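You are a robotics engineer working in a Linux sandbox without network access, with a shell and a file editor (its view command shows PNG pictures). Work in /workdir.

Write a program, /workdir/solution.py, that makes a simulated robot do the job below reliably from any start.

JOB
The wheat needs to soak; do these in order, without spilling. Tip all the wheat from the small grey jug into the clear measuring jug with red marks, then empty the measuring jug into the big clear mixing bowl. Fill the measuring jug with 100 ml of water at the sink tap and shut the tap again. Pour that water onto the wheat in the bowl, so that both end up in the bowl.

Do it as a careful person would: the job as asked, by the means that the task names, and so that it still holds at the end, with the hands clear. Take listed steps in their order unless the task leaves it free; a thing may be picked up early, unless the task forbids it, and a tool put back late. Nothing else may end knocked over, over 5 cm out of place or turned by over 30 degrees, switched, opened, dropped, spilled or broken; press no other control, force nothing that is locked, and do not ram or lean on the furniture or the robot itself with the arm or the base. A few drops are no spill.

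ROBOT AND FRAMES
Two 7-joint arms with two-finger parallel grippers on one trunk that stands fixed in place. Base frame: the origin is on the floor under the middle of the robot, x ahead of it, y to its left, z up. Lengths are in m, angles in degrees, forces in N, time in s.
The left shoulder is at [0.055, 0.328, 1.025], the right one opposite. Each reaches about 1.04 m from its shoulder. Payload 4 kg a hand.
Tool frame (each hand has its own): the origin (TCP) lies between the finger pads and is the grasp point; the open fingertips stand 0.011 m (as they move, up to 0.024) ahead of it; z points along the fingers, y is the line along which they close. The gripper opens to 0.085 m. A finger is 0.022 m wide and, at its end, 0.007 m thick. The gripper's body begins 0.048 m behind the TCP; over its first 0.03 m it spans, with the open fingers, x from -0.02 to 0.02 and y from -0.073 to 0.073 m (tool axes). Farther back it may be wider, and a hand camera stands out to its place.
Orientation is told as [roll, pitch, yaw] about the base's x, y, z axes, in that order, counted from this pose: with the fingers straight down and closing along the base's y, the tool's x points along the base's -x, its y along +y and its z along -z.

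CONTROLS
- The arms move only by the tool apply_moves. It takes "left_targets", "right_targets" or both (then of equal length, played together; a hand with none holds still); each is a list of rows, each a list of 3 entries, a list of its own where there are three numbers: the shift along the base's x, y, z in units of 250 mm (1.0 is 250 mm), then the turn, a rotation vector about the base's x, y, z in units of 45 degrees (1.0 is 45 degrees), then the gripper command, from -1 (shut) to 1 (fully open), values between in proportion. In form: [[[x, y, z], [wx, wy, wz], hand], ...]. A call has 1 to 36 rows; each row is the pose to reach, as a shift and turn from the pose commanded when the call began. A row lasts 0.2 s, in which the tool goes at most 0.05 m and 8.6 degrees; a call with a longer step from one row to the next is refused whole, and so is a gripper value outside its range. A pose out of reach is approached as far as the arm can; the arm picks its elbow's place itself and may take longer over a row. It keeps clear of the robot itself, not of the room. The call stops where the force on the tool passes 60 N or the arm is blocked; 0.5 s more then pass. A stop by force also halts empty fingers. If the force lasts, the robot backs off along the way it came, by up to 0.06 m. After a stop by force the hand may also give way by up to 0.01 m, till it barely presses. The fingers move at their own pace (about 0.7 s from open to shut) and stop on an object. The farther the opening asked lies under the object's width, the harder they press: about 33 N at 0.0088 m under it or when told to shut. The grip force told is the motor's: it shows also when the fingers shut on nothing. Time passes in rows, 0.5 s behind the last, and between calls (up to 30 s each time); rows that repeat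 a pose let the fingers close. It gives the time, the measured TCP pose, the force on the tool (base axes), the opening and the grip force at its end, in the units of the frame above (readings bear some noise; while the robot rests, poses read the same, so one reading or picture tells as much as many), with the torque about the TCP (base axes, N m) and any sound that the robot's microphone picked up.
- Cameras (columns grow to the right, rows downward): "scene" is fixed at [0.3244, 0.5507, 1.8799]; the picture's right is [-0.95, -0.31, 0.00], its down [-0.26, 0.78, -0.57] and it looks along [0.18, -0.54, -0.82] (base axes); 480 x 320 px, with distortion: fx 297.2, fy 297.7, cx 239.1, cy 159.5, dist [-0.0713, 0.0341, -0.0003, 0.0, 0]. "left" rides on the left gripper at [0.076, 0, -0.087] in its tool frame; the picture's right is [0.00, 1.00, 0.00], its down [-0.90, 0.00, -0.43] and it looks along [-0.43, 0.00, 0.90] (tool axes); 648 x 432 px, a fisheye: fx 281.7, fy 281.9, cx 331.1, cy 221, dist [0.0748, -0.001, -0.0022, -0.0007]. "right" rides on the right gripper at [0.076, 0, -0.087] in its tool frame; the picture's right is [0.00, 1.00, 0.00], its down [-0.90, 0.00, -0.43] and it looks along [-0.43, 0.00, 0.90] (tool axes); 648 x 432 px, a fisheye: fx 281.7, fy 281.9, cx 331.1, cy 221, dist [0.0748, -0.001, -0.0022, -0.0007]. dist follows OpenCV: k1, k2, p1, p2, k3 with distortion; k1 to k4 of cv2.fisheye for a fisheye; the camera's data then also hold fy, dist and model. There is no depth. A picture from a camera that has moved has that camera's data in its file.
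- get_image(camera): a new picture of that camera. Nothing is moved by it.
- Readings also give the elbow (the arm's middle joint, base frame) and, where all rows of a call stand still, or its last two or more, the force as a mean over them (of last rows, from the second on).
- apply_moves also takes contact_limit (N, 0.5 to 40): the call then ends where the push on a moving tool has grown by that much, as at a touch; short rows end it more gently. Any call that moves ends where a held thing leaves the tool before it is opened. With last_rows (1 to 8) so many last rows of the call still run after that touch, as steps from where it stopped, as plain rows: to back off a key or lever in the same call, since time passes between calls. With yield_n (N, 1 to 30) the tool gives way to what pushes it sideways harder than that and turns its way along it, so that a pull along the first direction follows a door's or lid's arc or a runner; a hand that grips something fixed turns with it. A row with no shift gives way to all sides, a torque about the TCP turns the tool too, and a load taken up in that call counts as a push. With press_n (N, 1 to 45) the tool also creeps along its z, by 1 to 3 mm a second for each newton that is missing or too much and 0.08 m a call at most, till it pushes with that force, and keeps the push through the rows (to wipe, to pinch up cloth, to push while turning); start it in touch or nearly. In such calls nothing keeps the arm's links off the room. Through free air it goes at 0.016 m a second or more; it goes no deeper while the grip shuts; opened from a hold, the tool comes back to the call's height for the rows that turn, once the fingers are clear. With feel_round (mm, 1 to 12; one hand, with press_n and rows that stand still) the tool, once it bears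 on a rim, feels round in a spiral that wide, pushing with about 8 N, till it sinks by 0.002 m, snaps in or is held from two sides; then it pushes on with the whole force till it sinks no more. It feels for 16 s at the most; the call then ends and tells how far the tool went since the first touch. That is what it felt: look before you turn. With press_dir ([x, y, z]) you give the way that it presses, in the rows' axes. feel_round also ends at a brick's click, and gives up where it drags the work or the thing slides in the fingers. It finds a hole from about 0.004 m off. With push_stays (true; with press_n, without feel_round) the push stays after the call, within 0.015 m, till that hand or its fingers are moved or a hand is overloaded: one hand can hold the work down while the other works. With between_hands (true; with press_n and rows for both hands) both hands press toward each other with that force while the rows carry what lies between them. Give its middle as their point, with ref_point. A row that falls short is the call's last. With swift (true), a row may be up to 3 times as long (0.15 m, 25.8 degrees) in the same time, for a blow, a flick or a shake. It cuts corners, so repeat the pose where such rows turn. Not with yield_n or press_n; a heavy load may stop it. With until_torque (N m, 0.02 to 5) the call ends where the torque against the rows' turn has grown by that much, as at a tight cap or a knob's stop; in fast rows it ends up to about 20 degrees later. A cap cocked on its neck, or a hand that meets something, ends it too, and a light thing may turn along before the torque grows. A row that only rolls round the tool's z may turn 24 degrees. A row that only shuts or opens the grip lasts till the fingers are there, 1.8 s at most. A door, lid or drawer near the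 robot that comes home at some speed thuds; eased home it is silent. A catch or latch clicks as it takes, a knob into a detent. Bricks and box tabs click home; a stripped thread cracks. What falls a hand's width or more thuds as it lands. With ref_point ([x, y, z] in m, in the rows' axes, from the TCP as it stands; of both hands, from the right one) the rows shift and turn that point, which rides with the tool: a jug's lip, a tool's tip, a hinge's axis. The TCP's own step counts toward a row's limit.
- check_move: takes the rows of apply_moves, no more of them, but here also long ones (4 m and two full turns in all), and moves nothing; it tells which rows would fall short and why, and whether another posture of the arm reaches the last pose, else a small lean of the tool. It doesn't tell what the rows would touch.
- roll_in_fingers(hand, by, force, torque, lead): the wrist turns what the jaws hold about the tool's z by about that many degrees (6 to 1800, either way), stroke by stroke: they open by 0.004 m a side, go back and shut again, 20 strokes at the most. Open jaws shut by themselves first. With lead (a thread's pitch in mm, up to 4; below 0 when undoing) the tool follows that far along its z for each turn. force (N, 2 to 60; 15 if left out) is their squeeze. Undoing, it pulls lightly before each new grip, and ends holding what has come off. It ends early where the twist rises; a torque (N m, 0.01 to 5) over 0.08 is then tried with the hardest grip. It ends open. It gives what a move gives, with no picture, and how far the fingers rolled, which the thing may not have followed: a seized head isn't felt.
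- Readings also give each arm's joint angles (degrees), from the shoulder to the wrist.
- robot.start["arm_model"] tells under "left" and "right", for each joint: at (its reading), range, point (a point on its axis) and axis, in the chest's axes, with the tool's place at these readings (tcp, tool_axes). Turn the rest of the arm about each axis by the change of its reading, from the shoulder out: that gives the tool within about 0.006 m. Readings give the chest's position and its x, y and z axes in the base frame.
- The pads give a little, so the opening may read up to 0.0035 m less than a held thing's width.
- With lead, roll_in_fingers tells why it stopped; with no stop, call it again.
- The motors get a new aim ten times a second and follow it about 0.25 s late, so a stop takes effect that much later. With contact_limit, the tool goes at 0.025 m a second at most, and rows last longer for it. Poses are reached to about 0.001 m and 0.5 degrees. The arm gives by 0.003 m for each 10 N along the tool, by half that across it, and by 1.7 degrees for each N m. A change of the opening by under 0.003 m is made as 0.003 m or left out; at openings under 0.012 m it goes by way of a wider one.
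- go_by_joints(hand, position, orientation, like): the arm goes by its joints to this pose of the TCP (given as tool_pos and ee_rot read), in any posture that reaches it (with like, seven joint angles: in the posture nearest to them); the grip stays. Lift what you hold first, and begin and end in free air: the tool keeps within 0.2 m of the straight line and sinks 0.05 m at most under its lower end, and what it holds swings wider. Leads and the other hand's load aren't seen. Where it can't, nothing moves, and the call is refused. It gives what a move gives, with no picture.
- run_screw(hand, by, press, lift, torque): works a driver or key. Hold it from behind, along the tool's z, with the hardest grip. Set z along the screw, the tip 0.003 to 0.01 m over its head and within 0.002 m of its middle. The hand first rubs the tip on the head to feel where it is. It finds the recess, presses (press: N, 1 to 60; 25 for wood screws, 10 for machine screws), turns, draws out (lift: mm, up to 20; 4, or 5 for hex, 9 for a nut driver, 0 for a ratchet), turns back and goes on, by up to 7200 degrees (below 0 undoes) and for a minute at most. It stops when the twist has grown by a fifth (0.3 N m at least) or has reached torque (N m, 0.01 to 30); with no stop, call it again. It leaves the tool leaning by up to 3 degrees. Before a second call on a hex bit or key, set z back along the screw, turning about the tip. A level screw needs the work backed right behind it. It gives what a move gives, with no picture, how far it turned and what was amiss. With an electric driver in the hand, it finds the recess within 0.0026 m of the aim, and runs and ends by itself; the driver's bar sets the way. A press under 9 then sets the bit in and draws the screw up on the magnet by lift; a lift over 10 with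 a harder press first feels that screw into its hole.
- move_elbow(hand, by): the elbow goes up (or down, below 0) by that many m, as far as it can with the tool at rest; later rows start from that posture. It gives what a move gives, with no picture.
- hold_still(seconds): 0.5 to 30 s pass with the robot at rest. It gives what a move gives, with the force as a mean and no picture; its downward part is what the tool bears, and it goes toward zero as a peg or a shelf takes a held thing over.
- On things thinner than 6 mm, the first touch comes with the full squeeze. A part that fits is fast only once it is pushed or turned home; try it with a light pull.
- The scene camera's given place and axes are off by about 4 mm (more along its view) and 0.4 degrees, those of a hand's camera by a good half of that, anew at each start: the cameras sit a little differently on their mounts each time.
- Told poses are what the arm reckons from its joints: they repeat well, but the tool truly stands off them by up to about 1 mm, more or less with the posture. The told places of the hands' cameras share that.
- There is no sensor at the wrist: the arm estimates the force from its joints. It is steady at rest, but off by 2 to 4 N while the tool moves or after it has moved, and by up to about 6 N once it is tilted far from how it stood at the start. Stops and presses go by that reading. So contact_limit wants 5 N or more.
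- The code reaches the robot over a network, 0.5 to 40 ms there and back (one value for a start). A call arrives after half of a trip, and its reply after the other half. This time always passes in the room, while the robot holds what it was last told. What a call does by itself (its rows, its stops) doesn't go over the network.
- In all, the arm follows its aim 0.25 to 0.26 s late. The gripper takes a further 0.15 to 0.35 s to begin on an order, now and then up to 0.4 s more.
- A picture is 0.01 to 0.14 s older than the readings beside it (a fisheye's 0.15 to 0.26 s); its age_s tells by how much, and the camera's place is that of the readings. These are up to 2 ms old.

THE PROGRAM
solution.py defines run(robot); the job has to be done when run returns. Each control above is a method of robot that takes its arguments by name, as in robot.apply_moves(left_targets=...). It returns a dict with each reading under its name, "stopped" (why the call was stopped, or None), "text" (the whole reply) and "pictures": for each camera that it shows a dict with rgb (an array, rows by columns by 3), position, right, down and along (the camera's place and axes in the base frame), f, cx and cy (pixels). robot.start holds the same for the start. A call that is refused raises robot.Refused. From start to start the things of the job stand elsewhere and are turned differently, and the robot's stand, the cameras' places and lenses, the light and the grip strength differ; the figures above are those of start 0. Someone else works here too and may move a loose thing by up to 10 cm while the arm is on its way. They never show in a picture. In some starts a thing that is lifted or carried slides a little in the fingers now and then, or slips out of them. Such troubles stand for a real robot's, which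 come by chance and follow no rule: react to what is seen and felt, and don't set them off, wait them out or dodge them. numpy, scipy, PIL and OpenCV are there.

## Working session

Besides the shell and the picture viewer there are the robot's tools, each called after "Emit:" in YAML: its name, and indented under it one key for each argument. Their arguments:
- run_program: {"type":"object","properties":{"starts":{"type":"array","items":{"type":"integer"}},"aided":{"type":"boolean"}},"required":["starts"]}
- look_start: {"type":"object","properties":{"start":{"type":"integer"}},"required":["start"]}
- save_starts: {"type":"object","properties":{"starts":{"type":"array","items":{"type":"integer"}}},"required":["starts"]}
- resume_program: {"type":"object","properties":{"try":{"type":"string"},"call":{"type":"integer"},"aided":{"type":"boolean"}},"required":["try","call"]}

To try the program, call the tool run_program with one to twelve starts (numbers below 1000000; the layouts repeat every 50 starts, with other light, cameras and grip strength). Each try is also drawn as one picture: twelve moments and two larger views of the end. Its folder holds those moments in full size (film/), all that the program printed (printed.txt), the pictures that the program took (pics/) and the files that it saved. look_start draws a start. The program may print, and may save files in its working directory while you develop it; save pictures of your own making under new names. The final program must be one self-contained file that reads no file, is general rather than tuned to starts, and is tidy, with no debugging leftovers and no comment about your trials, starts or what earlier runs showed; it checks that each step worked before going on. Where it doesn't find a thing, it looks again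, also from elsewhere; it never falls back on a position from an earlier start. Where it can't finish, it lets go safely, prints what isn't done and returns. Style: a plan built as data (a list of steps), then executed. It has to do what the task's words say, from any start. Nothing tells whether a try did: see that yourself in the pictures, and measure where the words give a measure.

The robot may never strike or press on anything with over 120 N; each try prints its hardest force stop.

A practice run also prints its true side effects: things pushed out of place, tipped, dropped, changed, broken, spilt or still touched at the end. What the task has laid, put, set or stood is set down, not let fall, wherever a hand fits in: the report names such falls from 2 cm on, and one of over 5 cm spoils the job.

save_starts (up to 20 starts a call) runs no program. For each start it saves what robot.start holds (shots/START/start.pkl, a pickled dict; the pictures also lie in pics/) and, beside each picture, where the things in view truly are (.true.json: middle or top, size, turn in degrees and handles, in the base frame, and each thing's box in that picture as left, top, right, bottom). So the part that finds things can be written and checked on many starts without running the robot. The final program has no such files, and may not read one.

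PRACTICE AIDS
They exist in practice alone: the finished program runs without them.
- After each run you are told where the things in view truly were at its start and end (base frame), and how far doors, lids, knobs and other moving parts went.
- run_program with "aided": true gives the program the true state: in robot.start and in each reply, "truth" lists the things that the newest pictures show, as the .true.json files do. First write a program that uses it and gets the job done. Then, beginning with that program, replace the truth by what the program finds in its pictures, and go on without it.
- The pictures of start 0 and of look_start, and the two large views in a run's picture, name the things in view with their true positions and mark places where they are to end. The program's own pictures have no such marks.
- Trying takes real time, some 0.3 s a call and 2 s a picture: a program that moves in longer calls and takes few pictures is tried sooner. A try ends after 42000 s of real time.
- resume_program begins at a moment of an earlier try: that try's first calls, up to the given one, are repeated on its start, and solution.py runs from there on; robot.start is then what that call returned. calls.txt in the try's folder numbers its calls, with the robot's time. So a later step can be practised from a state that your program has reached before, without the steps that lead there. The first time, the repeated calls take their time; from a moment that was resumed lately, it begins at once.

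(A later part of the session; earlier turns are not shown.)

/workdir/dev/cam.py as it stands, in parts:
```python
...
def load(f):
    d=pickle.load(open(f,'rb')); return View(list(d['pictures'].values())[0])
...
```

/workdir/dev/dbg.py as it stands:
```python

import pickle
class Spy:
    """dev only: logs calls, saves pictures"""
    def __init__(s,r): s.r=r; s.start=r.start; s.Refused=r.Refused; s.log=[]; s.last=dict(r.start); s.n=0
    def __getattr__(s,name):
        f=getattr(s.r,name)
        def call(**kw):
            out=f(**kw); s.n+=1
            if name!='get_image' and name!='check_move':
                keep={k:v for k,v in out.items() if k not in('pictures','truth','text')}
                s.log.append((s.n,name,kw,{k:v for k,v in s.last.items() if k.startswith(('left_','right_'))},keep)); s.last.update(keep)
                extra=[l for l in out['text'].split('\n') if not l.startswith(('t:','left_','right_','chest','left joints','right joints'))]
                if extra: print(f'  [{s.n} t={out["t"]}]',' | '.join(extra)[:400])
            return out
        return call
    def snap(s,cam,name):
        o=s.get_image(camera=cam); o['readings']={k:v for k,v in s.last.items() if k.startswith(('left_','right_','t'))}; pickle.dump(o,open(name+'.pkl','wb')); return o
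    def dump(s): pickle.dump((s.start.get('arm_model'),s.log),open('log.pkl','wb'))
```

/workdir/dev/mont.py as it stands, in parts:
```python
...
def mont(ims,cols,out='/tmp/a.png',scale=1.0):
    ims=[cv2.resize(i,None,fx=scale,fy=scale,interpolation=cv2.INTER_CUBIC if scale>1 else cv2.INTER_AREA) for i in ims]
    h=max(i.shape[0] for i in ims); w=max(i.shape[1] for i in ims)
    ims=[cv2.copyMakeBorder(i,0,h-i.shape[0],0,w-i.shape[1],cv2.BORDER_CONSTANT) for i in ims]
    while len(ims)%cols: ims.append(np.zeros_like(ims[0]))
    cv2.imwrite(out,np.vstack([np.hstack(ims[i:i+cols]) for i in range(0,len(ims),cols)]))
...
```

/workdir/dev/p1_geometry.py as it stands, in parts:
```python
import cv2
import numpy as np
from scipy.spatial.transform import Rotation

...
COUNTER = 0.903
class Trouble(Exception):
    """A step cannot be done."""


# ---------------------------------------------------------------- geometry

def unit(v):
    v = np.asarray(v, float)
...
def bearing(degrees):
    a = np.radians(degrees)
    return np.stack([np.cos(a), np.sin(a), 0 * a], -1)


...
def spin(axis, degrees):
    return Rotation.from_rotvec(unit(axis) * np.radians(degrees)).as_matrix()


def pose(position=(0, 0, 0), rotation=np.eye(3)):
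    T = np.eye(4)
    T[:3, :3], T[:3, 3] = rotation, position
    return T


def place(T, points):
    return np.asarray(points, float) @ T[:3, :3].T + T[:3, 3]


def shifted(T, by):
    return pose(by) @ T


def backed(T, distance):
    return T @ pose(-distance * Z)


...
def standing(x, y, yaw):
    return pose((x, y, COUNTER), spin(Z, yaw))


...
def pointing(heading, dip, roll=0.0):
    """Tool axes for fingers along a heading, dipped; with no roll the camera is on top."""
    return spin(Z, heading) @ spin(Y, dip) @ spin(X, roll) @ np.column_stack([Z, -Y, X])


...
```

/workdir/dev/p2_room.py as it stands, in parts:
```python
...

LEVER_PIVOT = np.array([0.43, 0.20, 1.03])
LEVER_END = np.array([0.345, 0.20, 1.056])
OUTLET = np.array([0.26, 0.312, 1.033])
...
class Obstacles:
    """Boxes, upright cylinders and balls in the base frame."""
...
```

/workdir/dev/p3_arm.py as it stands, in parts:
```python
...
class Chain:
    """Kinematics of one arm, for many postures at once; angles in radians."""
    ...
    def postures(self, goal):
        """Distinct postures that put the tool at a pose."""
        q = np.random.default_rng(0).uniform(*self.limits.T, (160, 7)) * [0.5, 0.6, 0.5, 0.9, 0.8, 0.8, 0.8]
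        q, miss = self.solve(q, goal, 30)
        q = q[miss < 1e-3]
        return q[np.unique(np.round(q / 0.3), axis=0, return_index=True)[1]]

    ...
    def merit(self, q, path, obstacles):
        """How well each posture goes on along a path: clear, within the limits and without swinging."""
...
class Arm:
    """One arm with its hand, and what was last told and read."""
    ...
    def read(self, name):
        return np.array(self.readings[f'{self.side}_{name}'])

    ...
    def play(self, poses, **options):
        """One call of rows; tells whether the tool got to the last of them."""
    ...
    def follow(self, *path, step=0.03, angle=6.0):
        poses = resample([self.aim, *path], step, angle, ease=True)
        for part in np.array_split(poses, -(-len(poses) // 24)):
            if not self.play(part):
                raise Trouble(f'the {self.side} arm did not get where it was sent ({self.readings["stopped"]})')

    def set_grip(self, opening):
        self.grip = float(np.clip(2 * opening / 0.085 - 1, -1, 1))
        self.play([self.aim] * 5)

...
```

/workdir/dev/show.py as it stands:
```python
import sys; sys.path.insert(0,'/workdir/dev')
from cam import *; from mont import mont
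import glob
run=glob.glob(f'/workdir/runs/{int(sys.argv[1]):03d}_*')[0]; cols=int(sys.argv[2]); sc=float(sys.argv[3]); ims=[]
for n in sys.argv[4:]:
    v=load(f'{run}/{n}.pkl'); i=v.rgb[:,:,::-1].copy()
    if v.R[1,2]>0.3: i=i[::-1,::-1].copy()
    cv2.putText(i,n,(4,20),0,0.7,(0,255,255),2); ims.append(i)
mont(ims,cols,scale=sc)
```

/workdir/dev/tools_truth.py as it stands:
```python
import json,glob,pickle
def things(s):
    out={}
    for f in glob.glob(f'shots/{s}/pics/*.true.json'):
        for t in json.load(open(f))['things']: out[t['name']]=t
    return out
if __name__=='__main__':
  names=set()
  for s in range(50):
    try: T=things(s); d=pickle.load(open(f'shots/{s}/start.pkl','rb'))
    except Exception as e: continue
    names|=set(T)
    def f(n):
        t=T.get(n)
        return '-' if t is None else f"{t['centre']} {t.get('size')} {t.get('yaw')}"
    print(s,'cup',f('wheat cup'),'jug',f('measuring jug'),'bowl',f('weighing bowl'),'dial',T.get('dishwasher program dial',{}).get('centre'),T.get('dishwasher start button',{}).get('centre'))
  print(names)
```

View /tmp/a.png

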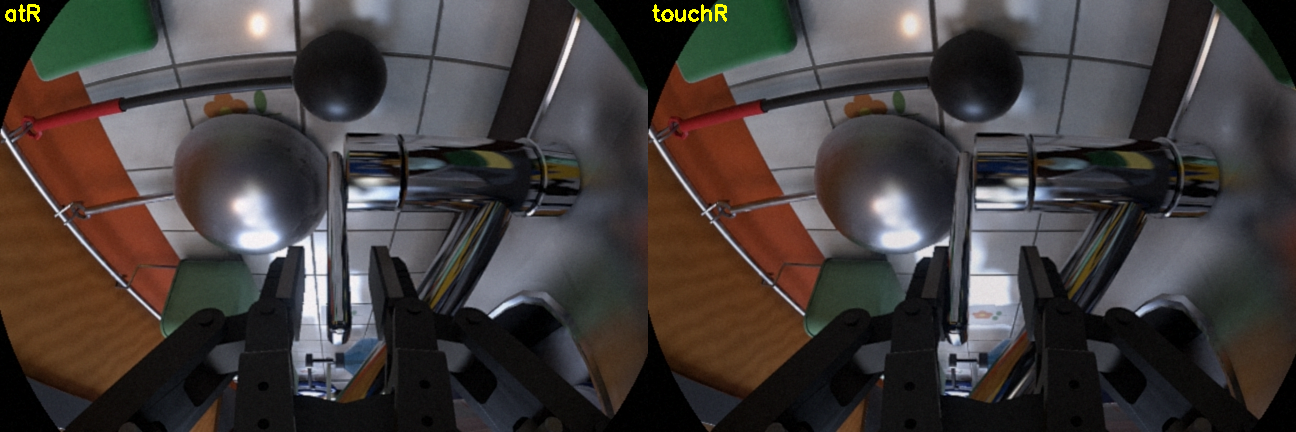

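```bash
cd /workdir; grep -h '^  \[' runs/00[4-8]*/printed.txt | cut -c1-420 | sed 's/^  \[[^]]*\]//' | sort | uniq -c | sort -rn | head -20
cat > dev/exp_tap.py <<'E'
def run(robot):
    np.set_printoptions(precision=4,suppress=True,linewidth=200)
    robot=Spy(robot)
    try: job(robot)
    except Exception:
        import traceback; print(traceback.format_exc())
    finally: robot.dump(); print('\n'*3000)
def job(robot):
    rd=dict(robot.start)
    L,R=Arm(robot,'left',rd),Arm(robot,'right',rd); L.grip=-1.0; R.grip=2*0.035/0.085-1
    corner=np.array([0.47,0.01]); K=np.append(corner,0)
    def push(*poses,**kw):
        R.play(poses,**kw); R.aim=poses[-1]
    def weigh(tag,s=0.5,pic=False):
        o=robot.hold_still(seconds=s); rd.update(o)
        ang=''
        if pic:
            t=robot.snap('right',tag+'R')['truth']; ang=[x['now'] for x in t if x['name']=='kitchen tap']
        print(tag,o['t'],'L',o['left_mean force'],o['left_torque'],'R',o['right_mean force'],o['right_torque'],'cmd z',round(R.aim[2,3],4),o['right_tool_pos'],o['right_ee_rot'],o['right_gripper_width'],ang)
    R.set_grip(0.03)
    g=backed(pose(K+[0.345,0.20,1.055],pointing(22,0,90)),0.002)
    R.follow(backed(g,0.05),g,step=0.012); weigh('at')
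    for d in (8,11,14,17,20,25):
        push(shifted(g,-0.001*d*Z)); weigh(f'down{d}')
    print(rd['text'])
    push(shifted(g,-0.01*Z),g); R.set_grip(0.018); weigh('fork',pic=True)
    for d in (4,7,10,13,16):
        push(shifted(g,0.001*d*Z)); weigh(f'up{d}',pic=True); weigh(f'up{d}')
    for d in (8,4,0,-4,-8,-12):
        push(shifted(g,0.001*d*Z)); weigh(f'dn{d}',pic=True)
    push(g); weigh('free',2,pic=True); weigh('free',2);  weigh('free',2)
    print(robot.n)
E
cat dev/p1_geometry.py dev/p2_room.py dev/p3_arm.py dev/dbg.py dev/exp_common.py dev/exp_tap.py > solution.py
```

```text
      9  stopped in row 9 (right hand): the force on the tool changed by as much as was asked; the commanded pose now lies on the row's line, as far along as the tool got
```

Emit:
resume_program:
  try: "008_start4"
  call: 111
  aided: true

```text
start 4: the program ran to its end; ended at 254 s after 62 calls; force stops 0; side effects: none; picture: runs/011_start4/film.png
truly, at the start (base frame, m): wheat cup middle [0.475, -0.332, 0.941], turned 103.0 degrees; measuring jug middle [0.484, -0.122, 0.975], turned 1.0 degrees; weighing bowl middle [0.76, -0.1, 0.996], turned -90.0 degrees; dishwasher start button middle [0.382, -0.4, 0.771], slid to -0.0 (shut 0.0, open 0.002); kettle switch middle [0.704, -0.261, 0.941], turned to 0.0 degrees (shut 0.0, open 14.0); dishwasher program dial middle [0.373, -0.15, 0.777], turned to 0.0 degrees (shut 0.0, open 240.0); tare button middle [0.664, -0.145, 0.926], slid to -0.0 (shut 0.0, open 0.003); kettle lid middle [0.779, -0.342, 1.118], turned to -0.0 degrees (shut 0.0, open 82.0); kettle middle [0.752, -0.348, 1.017], turned -165.0 degrees
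truly, at the end (base frame, m): measuring jug middle [0.725, 0.349, 0.923], turned 77.0 degrees; weighing bowl middle [0.76, -0.1, 0.996], turned -90.0 degrees; kitchen tap spout middle [0.825, 0.255, 1.009], turned to 0.0 degrees (shut -15.0, open 55.0); kitchen tap middle [0.877, 0.21, 1.041], turned to -0.0 degrees (shut 0.0, open 28.0); lunch plate middle [0.68, 0.41, 0.768], turned -111.0 degrees; ladle middle [0.96, 0.185, 1.195], turned 0.0 degrees; steel sieve middle [0.951, 0.3, 1.215], turned -180.0 degrees; sponge middle [0.875, 0.08, 0.919]; soap dispenser middle [0.89, 0.615, 0.978], turned -140.0 degrees; scrubbing pad middle [0.966, 0.105, 1.262], turned 82.0 degrees; soap pump middle [0.882, 0.624, 1.092], slid to -0.0 (shut 0.0, open 0.013); black jug middle [0.746, 0.767, 0.975], turned -50.0 degrees; kitchen scale middle [0.749, -0.102, 0.917], turned -82.0 degrees; grey rag middle [0.873, 0.57, 1.245], its own corners [[0.867, 0.664, 1.208], [0.86, 0.489, 1.211], [0.891, 0.482, 1.213], [0.884, 0.655, 1.212]], 25% lying open; hanging cup middle [0.935, -0.1, 1.243], turned -90.0 degrees; hanging tub middle [0.931, 0.6, 1.298], turned -90.0 degrees
truly, parts that move: dishwasher start button slides from 0 (shut) to 2 (open) mm: -0 at the start, -0 to -0 on the way, -0 at the end; kettle switch turns from 0 (shut) to 14 (open) degrees: 0 at the start, 0 to 0 on the way, 0 at the end; dishwasher program dial turns from 0 (shut) to 240 (open) degrees: 0 at the start, 0 to 0 on the way, 0 at the end; tare button slides from 0 (shut) to 3 (open) mm: -0 at the start, -0 to -0 on the way, -0 at the end; kettle lid turns from 0 (shut) to 82 (open) degrees: -0 at the start, -0 to -0 on the way, -0 at the end; kitchen tap spout turns from -15 (shut) to 55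 (open) degrees: -0 at the start, -0 to -0 on the way, 0 at the end; kitchen tap turns from 0 (shut) to 28 (open) degrees: -0 at the start, -0 to 8.8 on the way, -0 at the end; soap pump slides from 0 (shut) to 13 (open) mm: -0 at the start, -0 to -0 on the way, -0 at the end
```

```bash
cd /workdir; grep . runs/011_start4/printed.txt
```

```text
at 205.9 L [-3.76, 2.05, -3.37] [-0.18, -0.81, 0.06] R [-3.86, -1.21, 0.52] [-0.17, 0.05, -0.09] cmd z 1.055 [0.8124, 0.2095, 1.0554] [-89.7, -0.2, 112.2] 0.0294 
down8 207.6 L [-3.75, 2.03, -3.35] [-0.17, -0.8, 0.06] R [-2.89, -2.38, 0.71] [-0.2, 0.13, 0.17] cmd z 1.047 [0.8124, 0.2094, 1.0468] [-89.7, -0.2, 112.2] 0.0294 
down11 210.1 L [-3.73, 2.07, -3.36] [-0.18, -0.79, 0.05] R [-3.78, -1.97, 2.66] [-0.16, -0.28, -0.11] cmd z 1.044 [0.8125, 0.2094, 1.0447] [-89.9, -0.1, 112.2] 0.0304 
down14 211.8 L [-3.73, 2.06, -3.39] [-0.17, -0.79, 0.06] R [-3.71, -1.93, 4.03] [-0.18, -0.17, -0.25] cmd z 1.041 [0.8126, 0.2094, 1.0445] [-90.1, -0.2, 112.2] 0.0304 
down17 213.6 L [-3.73, 2.07, -3.38] [-0.18, -0.8, 0.05] R [-3.97, -2.14, 5.88] [-0.18, -0.21, -0.24] cmd z 1.038 [0.8128, 0.2096, 1.0441] [-90.4, -0.2, 112.2] 0.0307 
down20 215.3 L [-3.71, 2.08, -3.38] [-0.18, -0.81, 0.05] R [-4.29, -2.46, 8.28] [-0.25, -0.28, -0.2] cmd z 1.035 [0.8129, 0.2096, 1.0438] [-90.6, -0.1, 112.2] 0.0314 
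down25 217.0 L [-3.75, 2.09, -3.37] [-0.17, -0.79, 0.05] R [-4.79, -2.46, 12.2] [-0.29, -0.16, -0.23] cmd z 1.03 [0.8129, 0.2097, 1.0433] [-90.8, -0.2, 112.2] 0.032 
t: 217.0
left_tool_pos: [0.7332, 0.4283, 0.9515]
left_ee_rot: [-0.2, 71.9, 169.7]
left_ft_force: [-3.8, 2.1, -3.4]
left_mean force: [-3.75, 2.09, -3.37]
left_torque: [-0.17, -0.79, 0.05]
left_gripper_width: 0.0099
left_gripper_force: 23.4
left_joint angles: [128.3, -50.7, 139.2, 114.6, 28.7, -37.3, 17.4]
left_elbow: [0.2731, 0.573, 1.295]
right_tool_pos: [0.8129, 0.2097, 1.0433]
right_ee_rot: [-90.8, -0.2, 112.2]
right_ft_force: [-4.7, -2.3, 12.2]
right_mean force: [-4.79, -2.46, 12.2]
right_torque: [-0.29, -0.16, -0.23]
right_gripper_width: 0.032
right_gripper_force: 5.6
right_joint angles: [41.6, 62.4, -1.2, 62.8, -31.4, -40.8, -64.0]
right_elbow: [0.3432, -0.0869, 1.2198]
chest position: [-0.0002, -0.0002, 1.0246]
chest axes: [[1.0, 0.0, 0.0003], [0.0, 1.0, 0.0001], [-0.0003, -0.0001, 1.0]]
fork 221.6 L [-3.47, 2.36, -3.49] [-0.21, -0.76, 0.01] R [-2.95, -1.96, 0.75] [-0.17, -0.16, -0.02] cmd z 1.055 [0.8124, 0.2097, 1.0551] [-89.7, -0.2, 112.2] 0.0176 [-0.0]
up4 223.3 L [-3.45, 2.33, -3.47] [-0.2, -0.78, 0.02] R [-4.31, -2.7, -0.11] [-0.17, -0.18, -0.07] cmd z 1.059 [0.8124, 0.2099, 1.0592] [-89.7, -0.2, 112.2] 0.0176 [-0.0]
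up4 224.3 L [-3.48, 2.31, -3.46] [-0.2, -0.78, 0.02] R [-4.31, -2.7, -0.12] [-0.17, -0.18, -0.07] cmd z 1.059 [0.8124, 0.2099, 1.0593] [-89.7, -0.2, 112.2] 0.0176 
up7 226.1 L [-3.48, 2.32, -3.46] [-0.21, -0.77, 0.01] R [-3.99, -2.34, -3.24] [-0.27, 0.08, -0.08] cmd z 1.062 [0.8124, 0.2098, 1.0607] [-89.4, -0.2, 112.2] 0.0182 [0.3]
up7 227.1 L [-3.51, 2.32, -3.46] [-0.2, -0.78, 0.03] R [-3.62, -2.26, -4.05] [-0.26, 0.09, -0.05] cmd z 1.062 [0.8126, 0.2098, 1.0612] [-89.5, -0.2, 112.2] 0.0182 
up10 228.8 L [-3.45, 2.3, -3.48] [-0.18, -0.76, 0.02] R [-1.12, -1.97, -4.44] [-0.22, 0.07, 0.05] cmd z 1.065 [0.8134, 0.2098, 1.0638] [-89.4, -0.3, 112.2] 0.0189 [3.0]
up10 229.8 L [-3.46, 2.28, -3.58] [-0.18, -0.76, 0.02] R [-1.07, -2.29, -4.34] [-0.23, 0.09, 0.05] cmd z 1.065 [0.8133, 0.2098, 1.0638] [-89.5, -0.3, 112.2] 0.0189 
up13 231.6 L [-3.48, 2.29, -3.66] [-0.17, -0.77, 0.03] R [-0.56, -1.04, -3.53] [-0.21, 0.23, -0.09] cmd z 1.068 [0.8131, 0.2097, 1.0666] [-89.5, -0.3, 112.3] 0.0189 [5.5]
up13 232.6 L [-3.47, 2.27, -3.73] [-0.16, -0.78, 0.02] R [-0.76, -0.87, -3.25] [-0.21, 0.24, -0.1] cmd z 1.068 [0.8131, 0.2097, 1.0666] [-89.5, -0.3, 112.3] 0.0189 
up16 234.3 L [-3.45, 2.28, -3.98] [-0.13, -0.77, 0.02] R [-2.45, -2.3, -2.4] [-0.14, 0.23, 0.04] cmd z 1.071 [0.813, 0.2094, 1.0701] [-89.5, -0.2, 112.2] 0.0182 [8.8]
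up16 235.3 L [-3.41, 2.27, -4.15] [-0.12, -0.77, 0.02] R [-2.78, -2.68, -1.63] [-0.14, 0.21, 0.03] cmd z 1.071 [0.8128, 0.2095, 1.0702] [-89.5, -0.2, 112.2] 0.0182 
dn8 237.2 L [-3.44, 2.28, -4.5] [-0.08, -0.77, 0.02] R [-4.02, -0.25, 4.12] [-0.15, 0.22, -0.14] cmd z 1.063 [0.8125, 0.2102, 1.0655] [-89.8, -0.3, 112.2] 0.0182 [8.7]
dn4 238.9 L [-3.42, 2.23, -4.72] [-0.07, -0.78, 0.04] R [-5.21, -1.39, 4.14] [-0.08, 0.18, -0.13] cmd z 1.059 [0.8127, 0.2094, 1.0606] [-89.7, -0.2, 112.2] 0.0179 [5.8]
dn0 240.7 L [-3.46, 2.26, -4.87] [-0.06, -0.78, 0.03] R [-4.12, -1.53, 4.0] [-0.24, 0.14, -0.29] cmd z 1.055 [0.8121, 0.2095, 1.0555] [-89.6, -0.2, 112.2] 0.0179 [3.0]
dn-4 242.4 L [-3.43, 2.22, -4.87] [-0.05, -0.78, 0.04] R [-4.52, -1.61, 4.15] [-0.2, 0.17, -0.08] cmd z 1.051 [0.812, 0.2096, 1.0519] [-89.7, -0.2, 112.2] 0.0179 [1.0]
dn-8 244.2 L [-3.42, 2.21, -4.89] [-0.04, -0.77, 0.03] R [-5.09, -2.31, 5.13] [-0.25, -0.1, 0.06] cmd z 1.047 [0.8121, 0.2098, 1.0504] [-90.1, -0.1, 112.2] 0.0182 [0.1]
dn-12 245.9 L [-3.42, 2.21, -4.88] [-0.05, -0.77, 0.03] R [-4.97, -1.8, 7.56] [-0.26, -0.02, 0.03] cmd z 1.043 [0.8122, 0.2099, 1.05] [-90.4, -0.1, 112.2] 0.0189 [-0.0]
free 249.2 L [-3.44, 2.2, -4.89] [-0.05, -0.77, 0.05] R [-4.23, -1.99, 0.34] [-0.04, -0.24, 0.13] cmd z 1.055 [0.8121, 0.2095, 1.0551] [-89.7, -0.2, 112.2] 0.0176 [-0.0]
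free 251.7 L [-3.45, 2.2, -4.88] [-0.05, -0.78, 0.03] R [-4.24, -2.01, 0.33] [-0.04, -0.24, 0.13] cmd z 1.055 [0.8121, 0.2095, 1.0551] [-89.7, -0.2, 112.2] 0.0176 
free 254.2 L [-3.42, 2.22, -4.88] [-0.05, -0.78, 0.04] R [-4.22, -2.02, 0.32] [-0.03, -0.24, 0.13] cmd z 1.055 [0.8121, 0.2095, 1.0551] [-89.7, -0.2, 112.2] 0.0176 
62
```

```bash
cd /workdir
python - <<'E'
import sys; sys.path.insert(0,'dev')
from tools_truth import things
import numpy as np, pickle
from cam import *; from mont import mont
rows=[]
for s in range(50):
    T=things(s); c=np.array(T['weighing bowl']['centre'][:2])-[0.29,-0.11]
    r=[]
    for n,o in (('wheat cup',0.0155),('measuring jug',0.0185)):
        t=T[n]; a=np.radians(t['yaw']); r+=list(np.array(t['centre'][:2])-o*np.array([np.cos(a),np.sin(a)])-c)
    rows.append(r+[np.hypot(r[0]-r[2],r[1]-r[3])]+list(c))
rows=np.array(rows); np.set_printoptions(precision=3,suppress=True); print(np.percentile(rows,[0,10,50,90,100],axis=0))
ims=[]
for s in (2,11,23):
    d=pickle.load(open(f'shots/{s}/start.pkl','rb'))
    ims+=[d['left']['rgb'][:,:,::-1],d['right']['rgb'][:,:,::-1]]
mont(ims,2)
E
```

```text
[[-0.048 -0.43  -0.037 -0.249  0.156  0.42  -0.09 ]
 [-0.031 -0.407 -0.021 -0.151  0.182  0.42  -0.09 ]
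 [ 0.002 -0.348  0.013 -0.088  0.235  0.47  -0.04 ]
 [ 0.064 -0.271  0.041 -0.046  0.33   0.57   0.01 ]
 [ 0.082 -0.26   0.065 -0.012  0.393  0.57   0.01 ]]Traceback (most recent call last):
  File "<stdin>", line 16, in <module>
KeyError: 'left'
```

View /tmp/a.png

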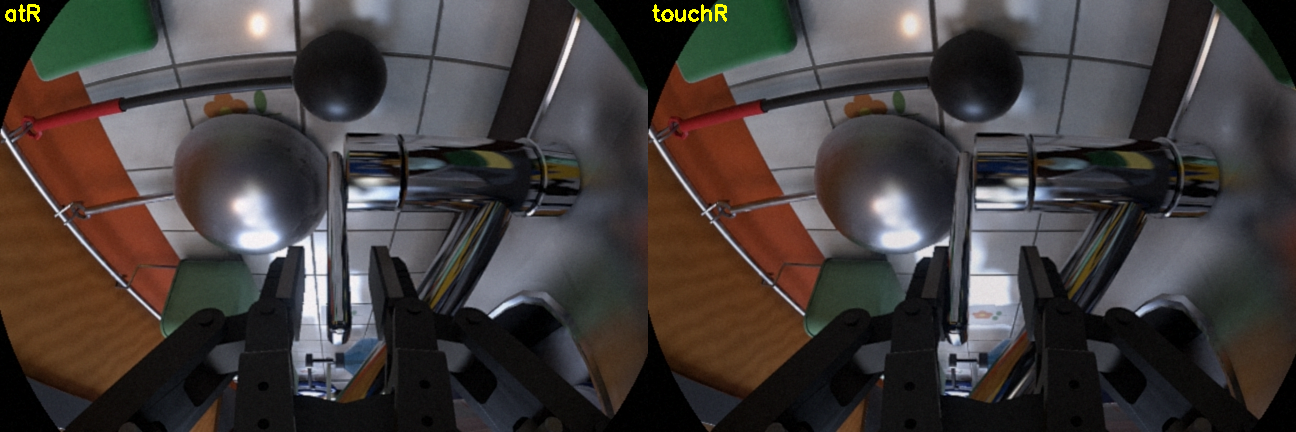

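```bash
cd /workdir; python - <<'E'
import sys; sys.path.insert(0,'dev')
import numpy as np, pickle
from cam import *; from mont import mont
ims=[]
for s in (2,11,23):
    d=pickle.load(open(f'shots/{s}/start.pkl','rb'))['pictures']
    ims+=[d['left']['rgb'][:,:,::-1],d['right']['rgb'][:,:,::-1]]
print({k:v for k,v in d['left'].items() if k!='rgb'})
mont(ims,2)
E
ls runs/007_start0 runs/008_start4 | head -80 | tr '\n' ' '
```

```text
{'position': array([0.2974, 0.3351, 1.2163]), 'right': array([-1.7e-03,  1.0e+00,  2.0e-04]), 'down': array([0.9023, 0.0015, 0.4312]), 'along': array([ 4.312e-01,  9.000e-04, -9.023e-01]), 'f': 281.7, 'cx': 331.1, 'cy': 221.0, 'fy': 281.9, 'dist': array([ 0.0748, -0.001 , -0.0022, -0.0007]), 'model': 'fisheye', 'age_s': 0.236}
runs/007_start0: calls.txt film film.png log.pkl pics printed.txt solution.py  runs/008_start4: bowlL0.pkl bowlL1.pkl bowlL2.pkl bowlL3.pkl bowlR0.pkl bowlR1.pkl bowlR2.pkl bowlR3.pkl bowlR9.pkl calls.txt cup_side1.pkl cup_side1b.pkl cup_side2.pkl cup_side3.pkl cup_side4.pkl film film.png jug_side0.pkl jug_side1.pkl jug_side1b.pkl jug_side2.pkl jug_side3.pkl jug_side4.pkl lever0.pkl lever1.pkl lever1L.pkl log.pkl mea_set.pkl pics pourL0.pkl pourL1.pkl pourL2.pkl pourL3.pkl pourR0.pkl pourR1.pkl pourR2.pkl pourR3.pkl printed.txt sink.pkl solution.py whe_set.pkl 
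```

View /tmp/a.png

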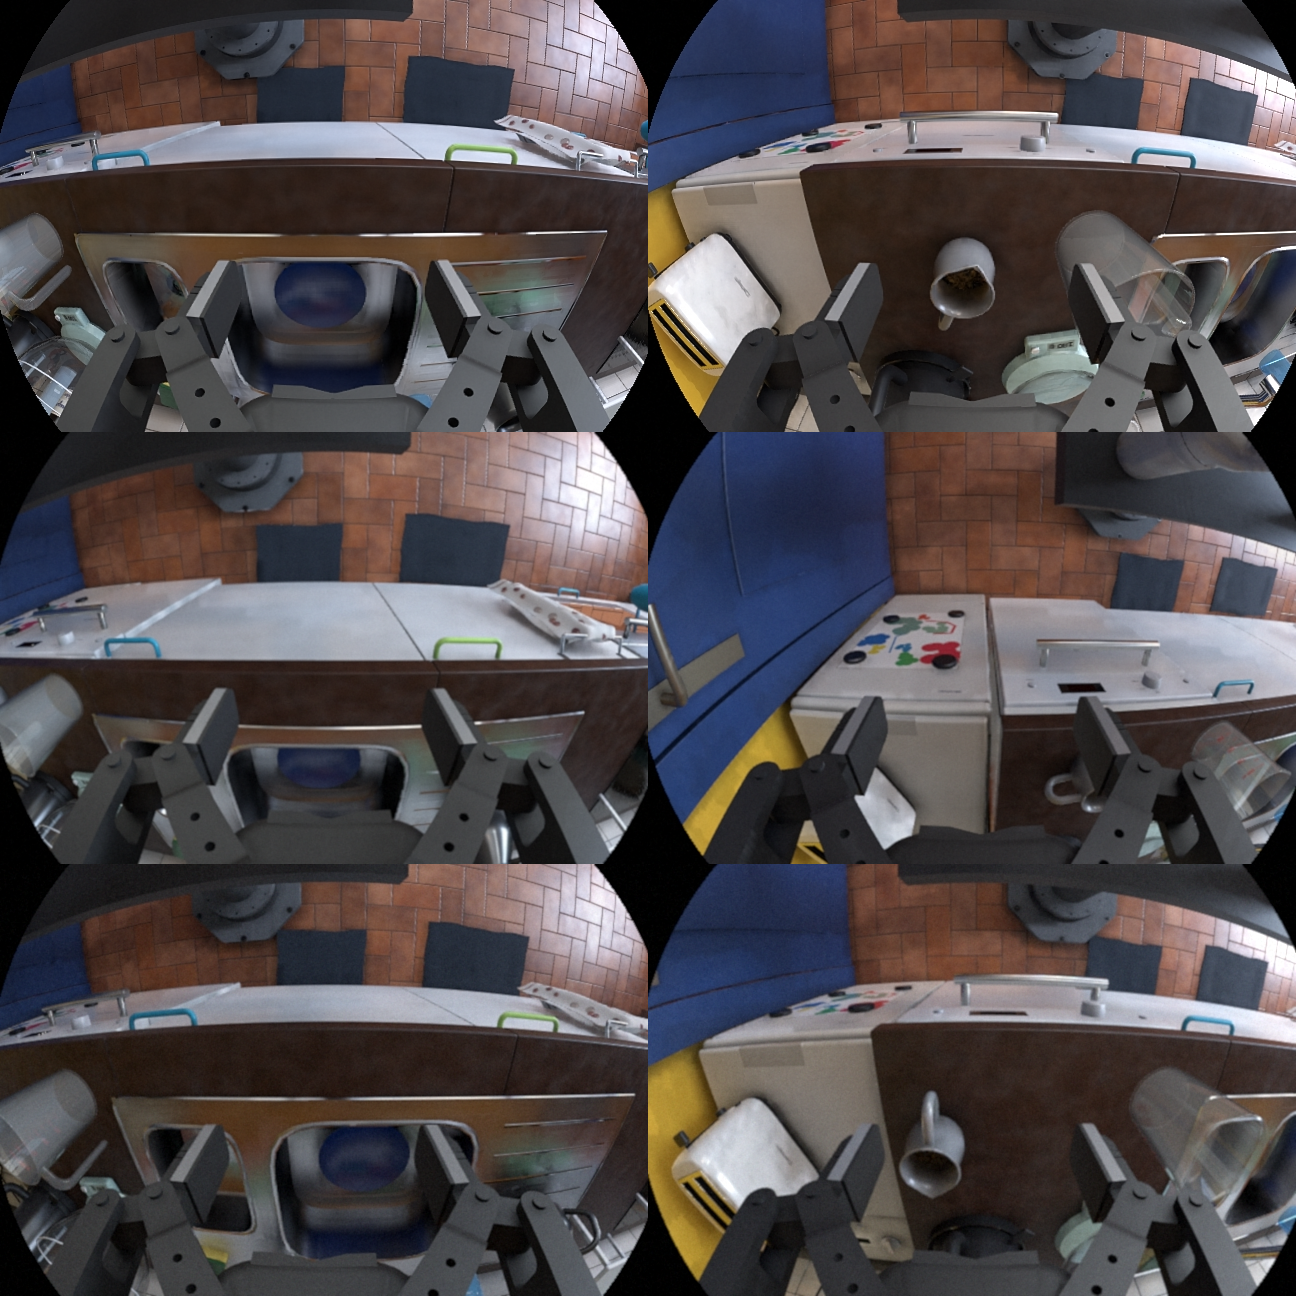

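```bash
cd /workdir; python dev/show.py 8 3 0.85 whe_set jug_side0 jug_side1 cup_side1 cup_side3 pourL3 jug_side3 bowlR3 jug_side4
```

```text
(no output)
```

View /tmp/a.png

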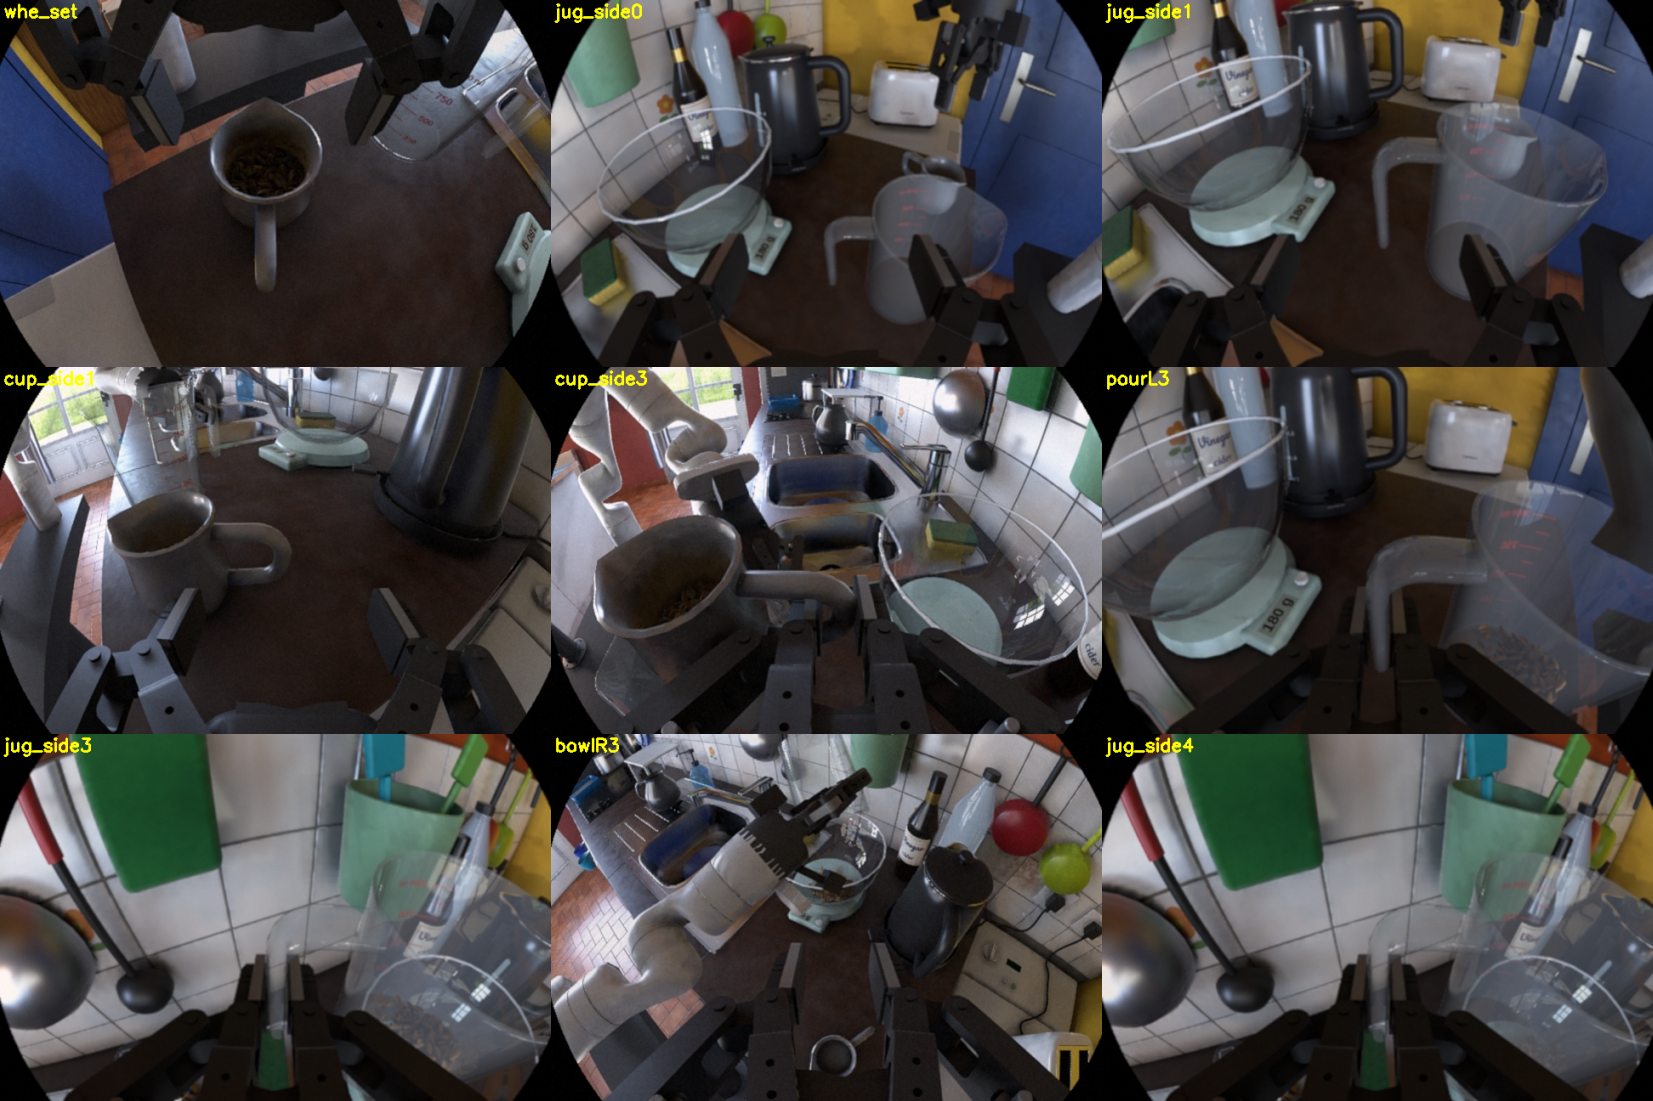

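```bash
cd /workdir; python - <<'E'
import re
s=open('dev/p1_geometry.py').read()
s=s.replace('import cv2\nimport numpy as np\n','from dataclasses import dataclass\n\nimport cv2\nimport numpy as np\n')
s=s.replace('''    """A step cannot be done."""
''','''    """A step cannot be done."""


class Slipped(Trouble):
    """A hand has lost what it held."""
''')
open('dev/p1_geometry.py','w').write(s)
s=open('dev/p2_room.py').read()
s=s.replace('LEVER_PIVOT = np.array([0.43, 0.20, 1.03])\n','').replace('(0.345, 0.20, 1.056)','').replace('[0.345, 0.20, 1.056]','[0.345, 0.20, 1.055]')
open('dev/p2_room.py','w').write(s)
E
cat > dev/p4_things.py <<'E'


# ---------------------------------------------------------------- the jugs
# A jug's frame lies under its middle, with x toward the handle.

@dataclass(frozen=True, eq=False)
class Jug:
    name: str
    wall: tuple       # radius and height, from the foot to the rim
    lip: float        # how far the spout reaches from the axis
    handle: tuple     # its middle line: x and z
    section: tuple    # half the handle's thickness and width
    opaque: bool
    hand: str         # the hand that pours with it
    bar: tuple        # where that hand takes the handle: x and z
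    from_above: tuple # grips for standing it elsewhere
    opening: float    # of the fingers before such a grip
    widths: tuple     # least and most that the fingers read in such a grip
    station: tuple    # where it stands ready, in the kitchen's frame: x, y and yaw

    @property
    def radius(self):
        return max(r for r, _ in self.wall)

    @property
    def height(self):
        return self.wall[-1][1]

    @property
    def hook(self):
        """The grip for pouring: one finger inside the handle, the other outside."""
        return backed(pose((self.bar[0], 0, self.bar[1]), pointing(90 if self.hand == 'right' else -90, 18)), 0.004)

    def balls(self, T):
        """Balls that cover the jug at a pose."""
        r, h = self.radius, self.height
        own = [(*(0.55 * r * bearing(a) + z * Z), 0.52 * r) for a in range(0, 360, 60) for z in np.linspace(0.3 * r, h - 0.3 * r, 4)]
        own += [(x, 0, z, 0.012) for x, z in self.handle] + [(0.01 - self.lip, 0, h - 0.005, 0.011)]
        return np.column_stack([place(T, np.array(own)[:, :3]), np.array(own)[:, 3]])


GREY = Jug(
    name='grey jug', wall=((0.029, 0.0), (0.0345, 0.010), (0.036, 0.025), (0.0345, 0.042), (0.032, 0.06), (0.0345, 0.076)), lip=0.046,
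    handle=((0.036, 0.063), (0.058, 0.063), (0.068, 0.056), (0.071, 0.041), (0.068, 0.026), (0.058, 0.018), (0.039, 0.018)),
    section=(0.005, 0.006), opaque=True, hand='right', bar=(0.069, 0.041),
    from_above=tuple(pose((0, 0, 0.045), pointing(heading, 90)) for heading in (0, 180)),
    opening=0.085, widths=(0.058, 0.078), station=(0.0, -0.35, -30))
MEASURING = Jug(
    name='measuring jug', wall=((0.050, 0.0), (0.060, 0.145)), lip=0.068,
    handle=((0.062, 0.125), (0.085, 0.126), (0.096, 0.119), (0.0995, 0.10), (0.0995, 0.07), (0.0995, 0.037)),
    section=(0.005, 0.010), opaque=False, hand='left', bar=(0.100, 0.095),
    from_above=tuple(pose(rotation=spin(Z, side)) @ pose((0.058, 0, 0.13), spin(Y, 4) @ pointing(90, 90, roll))
                     for side in (90, -90) for roll in (0, 180)),
    opening=0.04, widths=(0.0015, 0.012), station=(0.0, -0.13, 30))
BOWL_RADIUS, BOWL_RIM = 0.115, 1.061


def pouring(jug, mouth, radius, toward, tilts):
    """Poses of a jug that tips over its spout into a round mouth, with its wall and foot clear of that rim."""
    way, inset, poses = bearing(toward), 0.2 * radius, []
    for tilt in tilts:
        a = np.radians(tilt)
        over_rim = min(jug.height * np.cos(a), (radius - inset) / max(np.tan(a), 1e-3)) if tilt < 90 else 0.0
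        height = 0.1 * radius + 0.004 + over_rim + 0.015 * np.clip((120 - tilt) / 40, 0, 1)
        R = spin(np.cross(Z, way), tilt) @ spin(Z, toward + 180)
        poses.append(pose(mouth + height * Z - inset * way - R @ (-jug.lip, 0, jug.height), R))
    return poses
E
cat > dev/stations.py <<'E'
import sys,pickle,itertools
src=''.join(open(f'/workdir/dev/{p}.py').read() for p in ('p1_geometry','p2_room','p3_arm','p4_things')); exec(src)
np.set_printoptions(precision=2,suppress=True,linewidth=200)
st=pickle.load(open('/workdir/shots/0/start.pkl','rb'))
C={s:Chain(st['arm_model'][s],np.array(st['chest position'])) for s in ('left','right')}
def best(side,path,obs):
    c=C[side]; q=c.postures(path[0])
    if not len(q): return -9,None
    m=c.merit(q,path,obs); sc=m-0.08*np.abs(q[:,2])-0.05*np.abs(q[:,4]); i=sc.argmax()
    return max(m[i],-9),q[i]
corners=[(0.42,0.01),(0.42,-0.09),(0.57,0.01),(0.57,-0.09)]
def bowlpost(c): return (c[0]+0.29,c[1]-0.11,0.115,0.9,1.061)
def take(jug,T):
    g=T@jug.hook; return [shifted(backed(g,0.07),0.06*Z),backed(g,0.07),g]
if __name__=='__main__':
  print('jug hook')
  for x,y,yaw in itertools.product((0.0,0.04),(-0.13,-0.2),(30,50,70)):
    print(x,y,yaw,np.array([best('left',take(MEASURING,standing(c[0]+x,c[1]+y,yaw))+[shifted(standing(c[0]+x,c[1]+y,yaw)@MEASURING.hook,0.2*Z)],Obstacles(c,[bowlpost(c)]))[0] for c in corners]))
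  print('cup hook')
  for x,y,yaw in itertools.product((0.0,0.04),(-0.33,-0.39),(-45,-30,-15,0)):
    print(x,y,yaw,np.array([best('right',take(GREY,standing(c[0]+x,c[1]+y,yaw))+[shifted(standing(c[0]+x,c[1]+y,yaw)@GREY.hook,0.18*Z)],Obstacles(c,[bowlpost(c)]))[0] for c in corners]))
  print('cup pour')
  for x,y,t in itertools.product((0.0,0.04),(-0.13,-0.2),(110,130,150,170)):
    print(x,y,t,np.array([best('right',[T@GREY.hook for T in pouring(GREY,np.array([c[0]+x,c[1]+y,COUNTER+0.145]),0.06,t,range(0,151,15))],Obstacles(c,[bowlpost(c),(c[0]+x,c[1]+y,0.06,0.9,1.048)]))[0] for c in corners]))
  print('bowl pour')
  for t in (-160,-145,-130,-115,-100):
    print(t,np.array([best('left',[T@MEASURING.hook for T in pouring(MEASURING,np.array([c[0]+0.29,c[1]-0.11,1.061]),0.115,t,range(0,141,14))],Obstacles(c,[bowlpost(c)]))[0] for c in corners]))
  print('sink')
  for yaw in (50,65,80,95):
    r=[best('left',[pose((c[0]+x,c[1]+y,z),spin(Z,yaw))@MEASURING.hook for x,y,z in ((0.14,0.345,0.98),(0.14,0.345,0.85),(0.25,0.32,0.85))],Obstacles(c,[bowlpost(c)])) for c in corners]
    print(yaw,np.array([a for a,b in r]),[np.degrees(b).round().astype(int).tolist() for a,b in r if b is not None][::3])
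  print('lever')
  for h in (0,10,20,30,40):
    r=[best('right',[backed(pose(np.append(c,0)+LEVER_END,pointing(h,0,90)),d) for d in (0.12,0.002)],Obstacles(c,[bowlpost(c),(c[0]+0.25,c[1]+0.32,0.068,0.85,1.0)])) for c in corners]
    print(h,np.array([a for a,b in r]),[np.degrees(b).round().astype(int).tolist() for a,b in r if b is not None][::3])
E
time python dev/stations.py
```

```text
jug hook
0.0 -0.13 30 [1. 1. 1. 1.]
0.0 -0.13 50 [-9.    0.98  1.    1.  ]
0.0 -0.13 70 [0.56 1.   1.   1.  ]
0.0 -0.2 30 [1.   1.   1.   0.99]
0.0 -0.2 50 [0.79 1.   1.   1.  ]
0.0 -0.2 70 [1.   1.   0.99 1.  ]
0.04 -0.13 30 [0.82 0.83 0.83 0.83]
0.04 -0.13 50 [0.58 1.   1.   1.  ]
0.04 -0.13 70 [0.71 1.   0.99 1.  ]
0.04 -0.2 30 [0.74 0.75 0.75 0.74]
0.04 -0.2 50 [0.96 1.   1.   1.  ]
0.04 -0.2 70 [1. 1. 1. 1.]
cup hook
0.0 -0.33 -45 [0.9 0.9 0.9 0.9]
0.0 -0.33 -30 [0.69 0.69 0.69 0.69]
0.0 -0.33 -15 [-9 -9 -9 -9]
0.0 -0.33 0 [-9 -9 -9 -9]
0.0 -0.39 -45 [-9 -9 -9 -9]
0.0 -0.39 -30 [-9 -9 -9 -9]
0.0 -0.39 -15 [-9 -9 -9 -9]
0.0 -0.39 0 [-9 -9 -9 -9]
0.04 -0.33 -45 [0.89 0.89 0.89 0.89]
0.04 -0.33 -30 [-9 -9 -9 -9]
0.04 -0.33 -15 [-9 -9 -9 -9]
0.04 -0.33 0 [-9 -9 -9 -9]
0.04 -0.39 -45 [-9 -9 -9 -9]
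0.04 -0.39 -30 [-9 -9 -9 -9]
0.04 -0.39 -15 [-9 -9 -9 -9]
0.04 -0.39 0 [-9 -9 -9 -9]
cup pour
0.0 -0.13 110 [-9.   -9.    0.55 -9.  ]
0.0 -0.13 130 [-9 -9 -9 -9]
0.0 -0.13 150 [-9.   -9.    0.5   0.57]
0.0 -0.13 170 [-9.    0.45  0.91  0.85]
0.0 -0.2 110 [-9.   -9.    0.39 -9.  ]
0.0 -0.2 130 [-9 -9 -9 -9]
0.0 -0.2 150 [-9.   -9.    0.49  0.85]
0.0 -0.2 170 [-9.    0.85  0.84  0.86]
0.04 -0.13 110 [-9.   -9.    0.75  0.56]
0.04 -0.13 130 [-9.   -9.    0.65  0.39]
0.04 -0.13 150 [-9.   -9.    0.79  0.84]
0.04 -0.13 170 [0.39 0.68 0.84 0.84]
0.04 -0.2 110 [-9.  -9.   0.7 -9. ]
0.04 -0.2 130 [-9.   -9.    0.44  0.46]
0.04 -0.2 150 [-9.   -9.    0.57  0.64]
0.04 -0.2 170 [0.35 0.68 0.67 0.68]
bowl pour
-160 [-9 -9 -9 -9]
-145 [-9 -9 -9 -9]
-130 [-9 -9 -9 -9]
-115 [0.68 0.69 0.69 0.69]
-100 [ 1.  1.  1. -9.]
sink
50 [-9 -9 -9 -9] [[-79, 49, -65, 101, -46, 36, 110], [-167, -78, -78, 84, -155, 116, 84]]
65 [0.87 0.87 0.87 0.87] [[-41, 23, 2, 117, 84, -62, -42], [-20, 31, -2, 102, 70, -43, -46]]
80 [0.76 0.31 0.87 0.87] [[-92, 41, -80, 129, 20, -19, 27], [-13, 24, -1, 114, 37, -35, -24]]
95 [-9.   -9.    0.87  0.87] [[-148, -49, -75, 140, -122, 92, 114], [1, 21, 2, 121, -8, -34, 4]]
lever
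0 [ 0.86  0.86 -9.    0.83] [[61, 58, -5, 69, -70, -71, -40], [44, 59, -3, 68, -58, -57, -45]]
10 [1.   1.   0.61 0.99] [[58, 52, -1, 85, -57, -64, -55], [41, 54, 2, 80, -40, -51, -64]]
20 [1.   1.   0.89 0.99] [[50, 48, -3, 96, -38, -61, -67], [37, 51, 7, 87, -17, -48, -84]]
30 [0.84 0.84 0.75 0.83] [[41, 45, -4, 103, -17, -60, -78], [28, 51, 5, 88, 7, -49, -99]]
40 [-9 -9 -9 -9] [[-166, -123, 33, 105, 174, 64, -114], [-165, -121, 5, 84, -28, -54, 103]]
real	0m22.084s
user	0m20.858s
sys	0m0.677s
```

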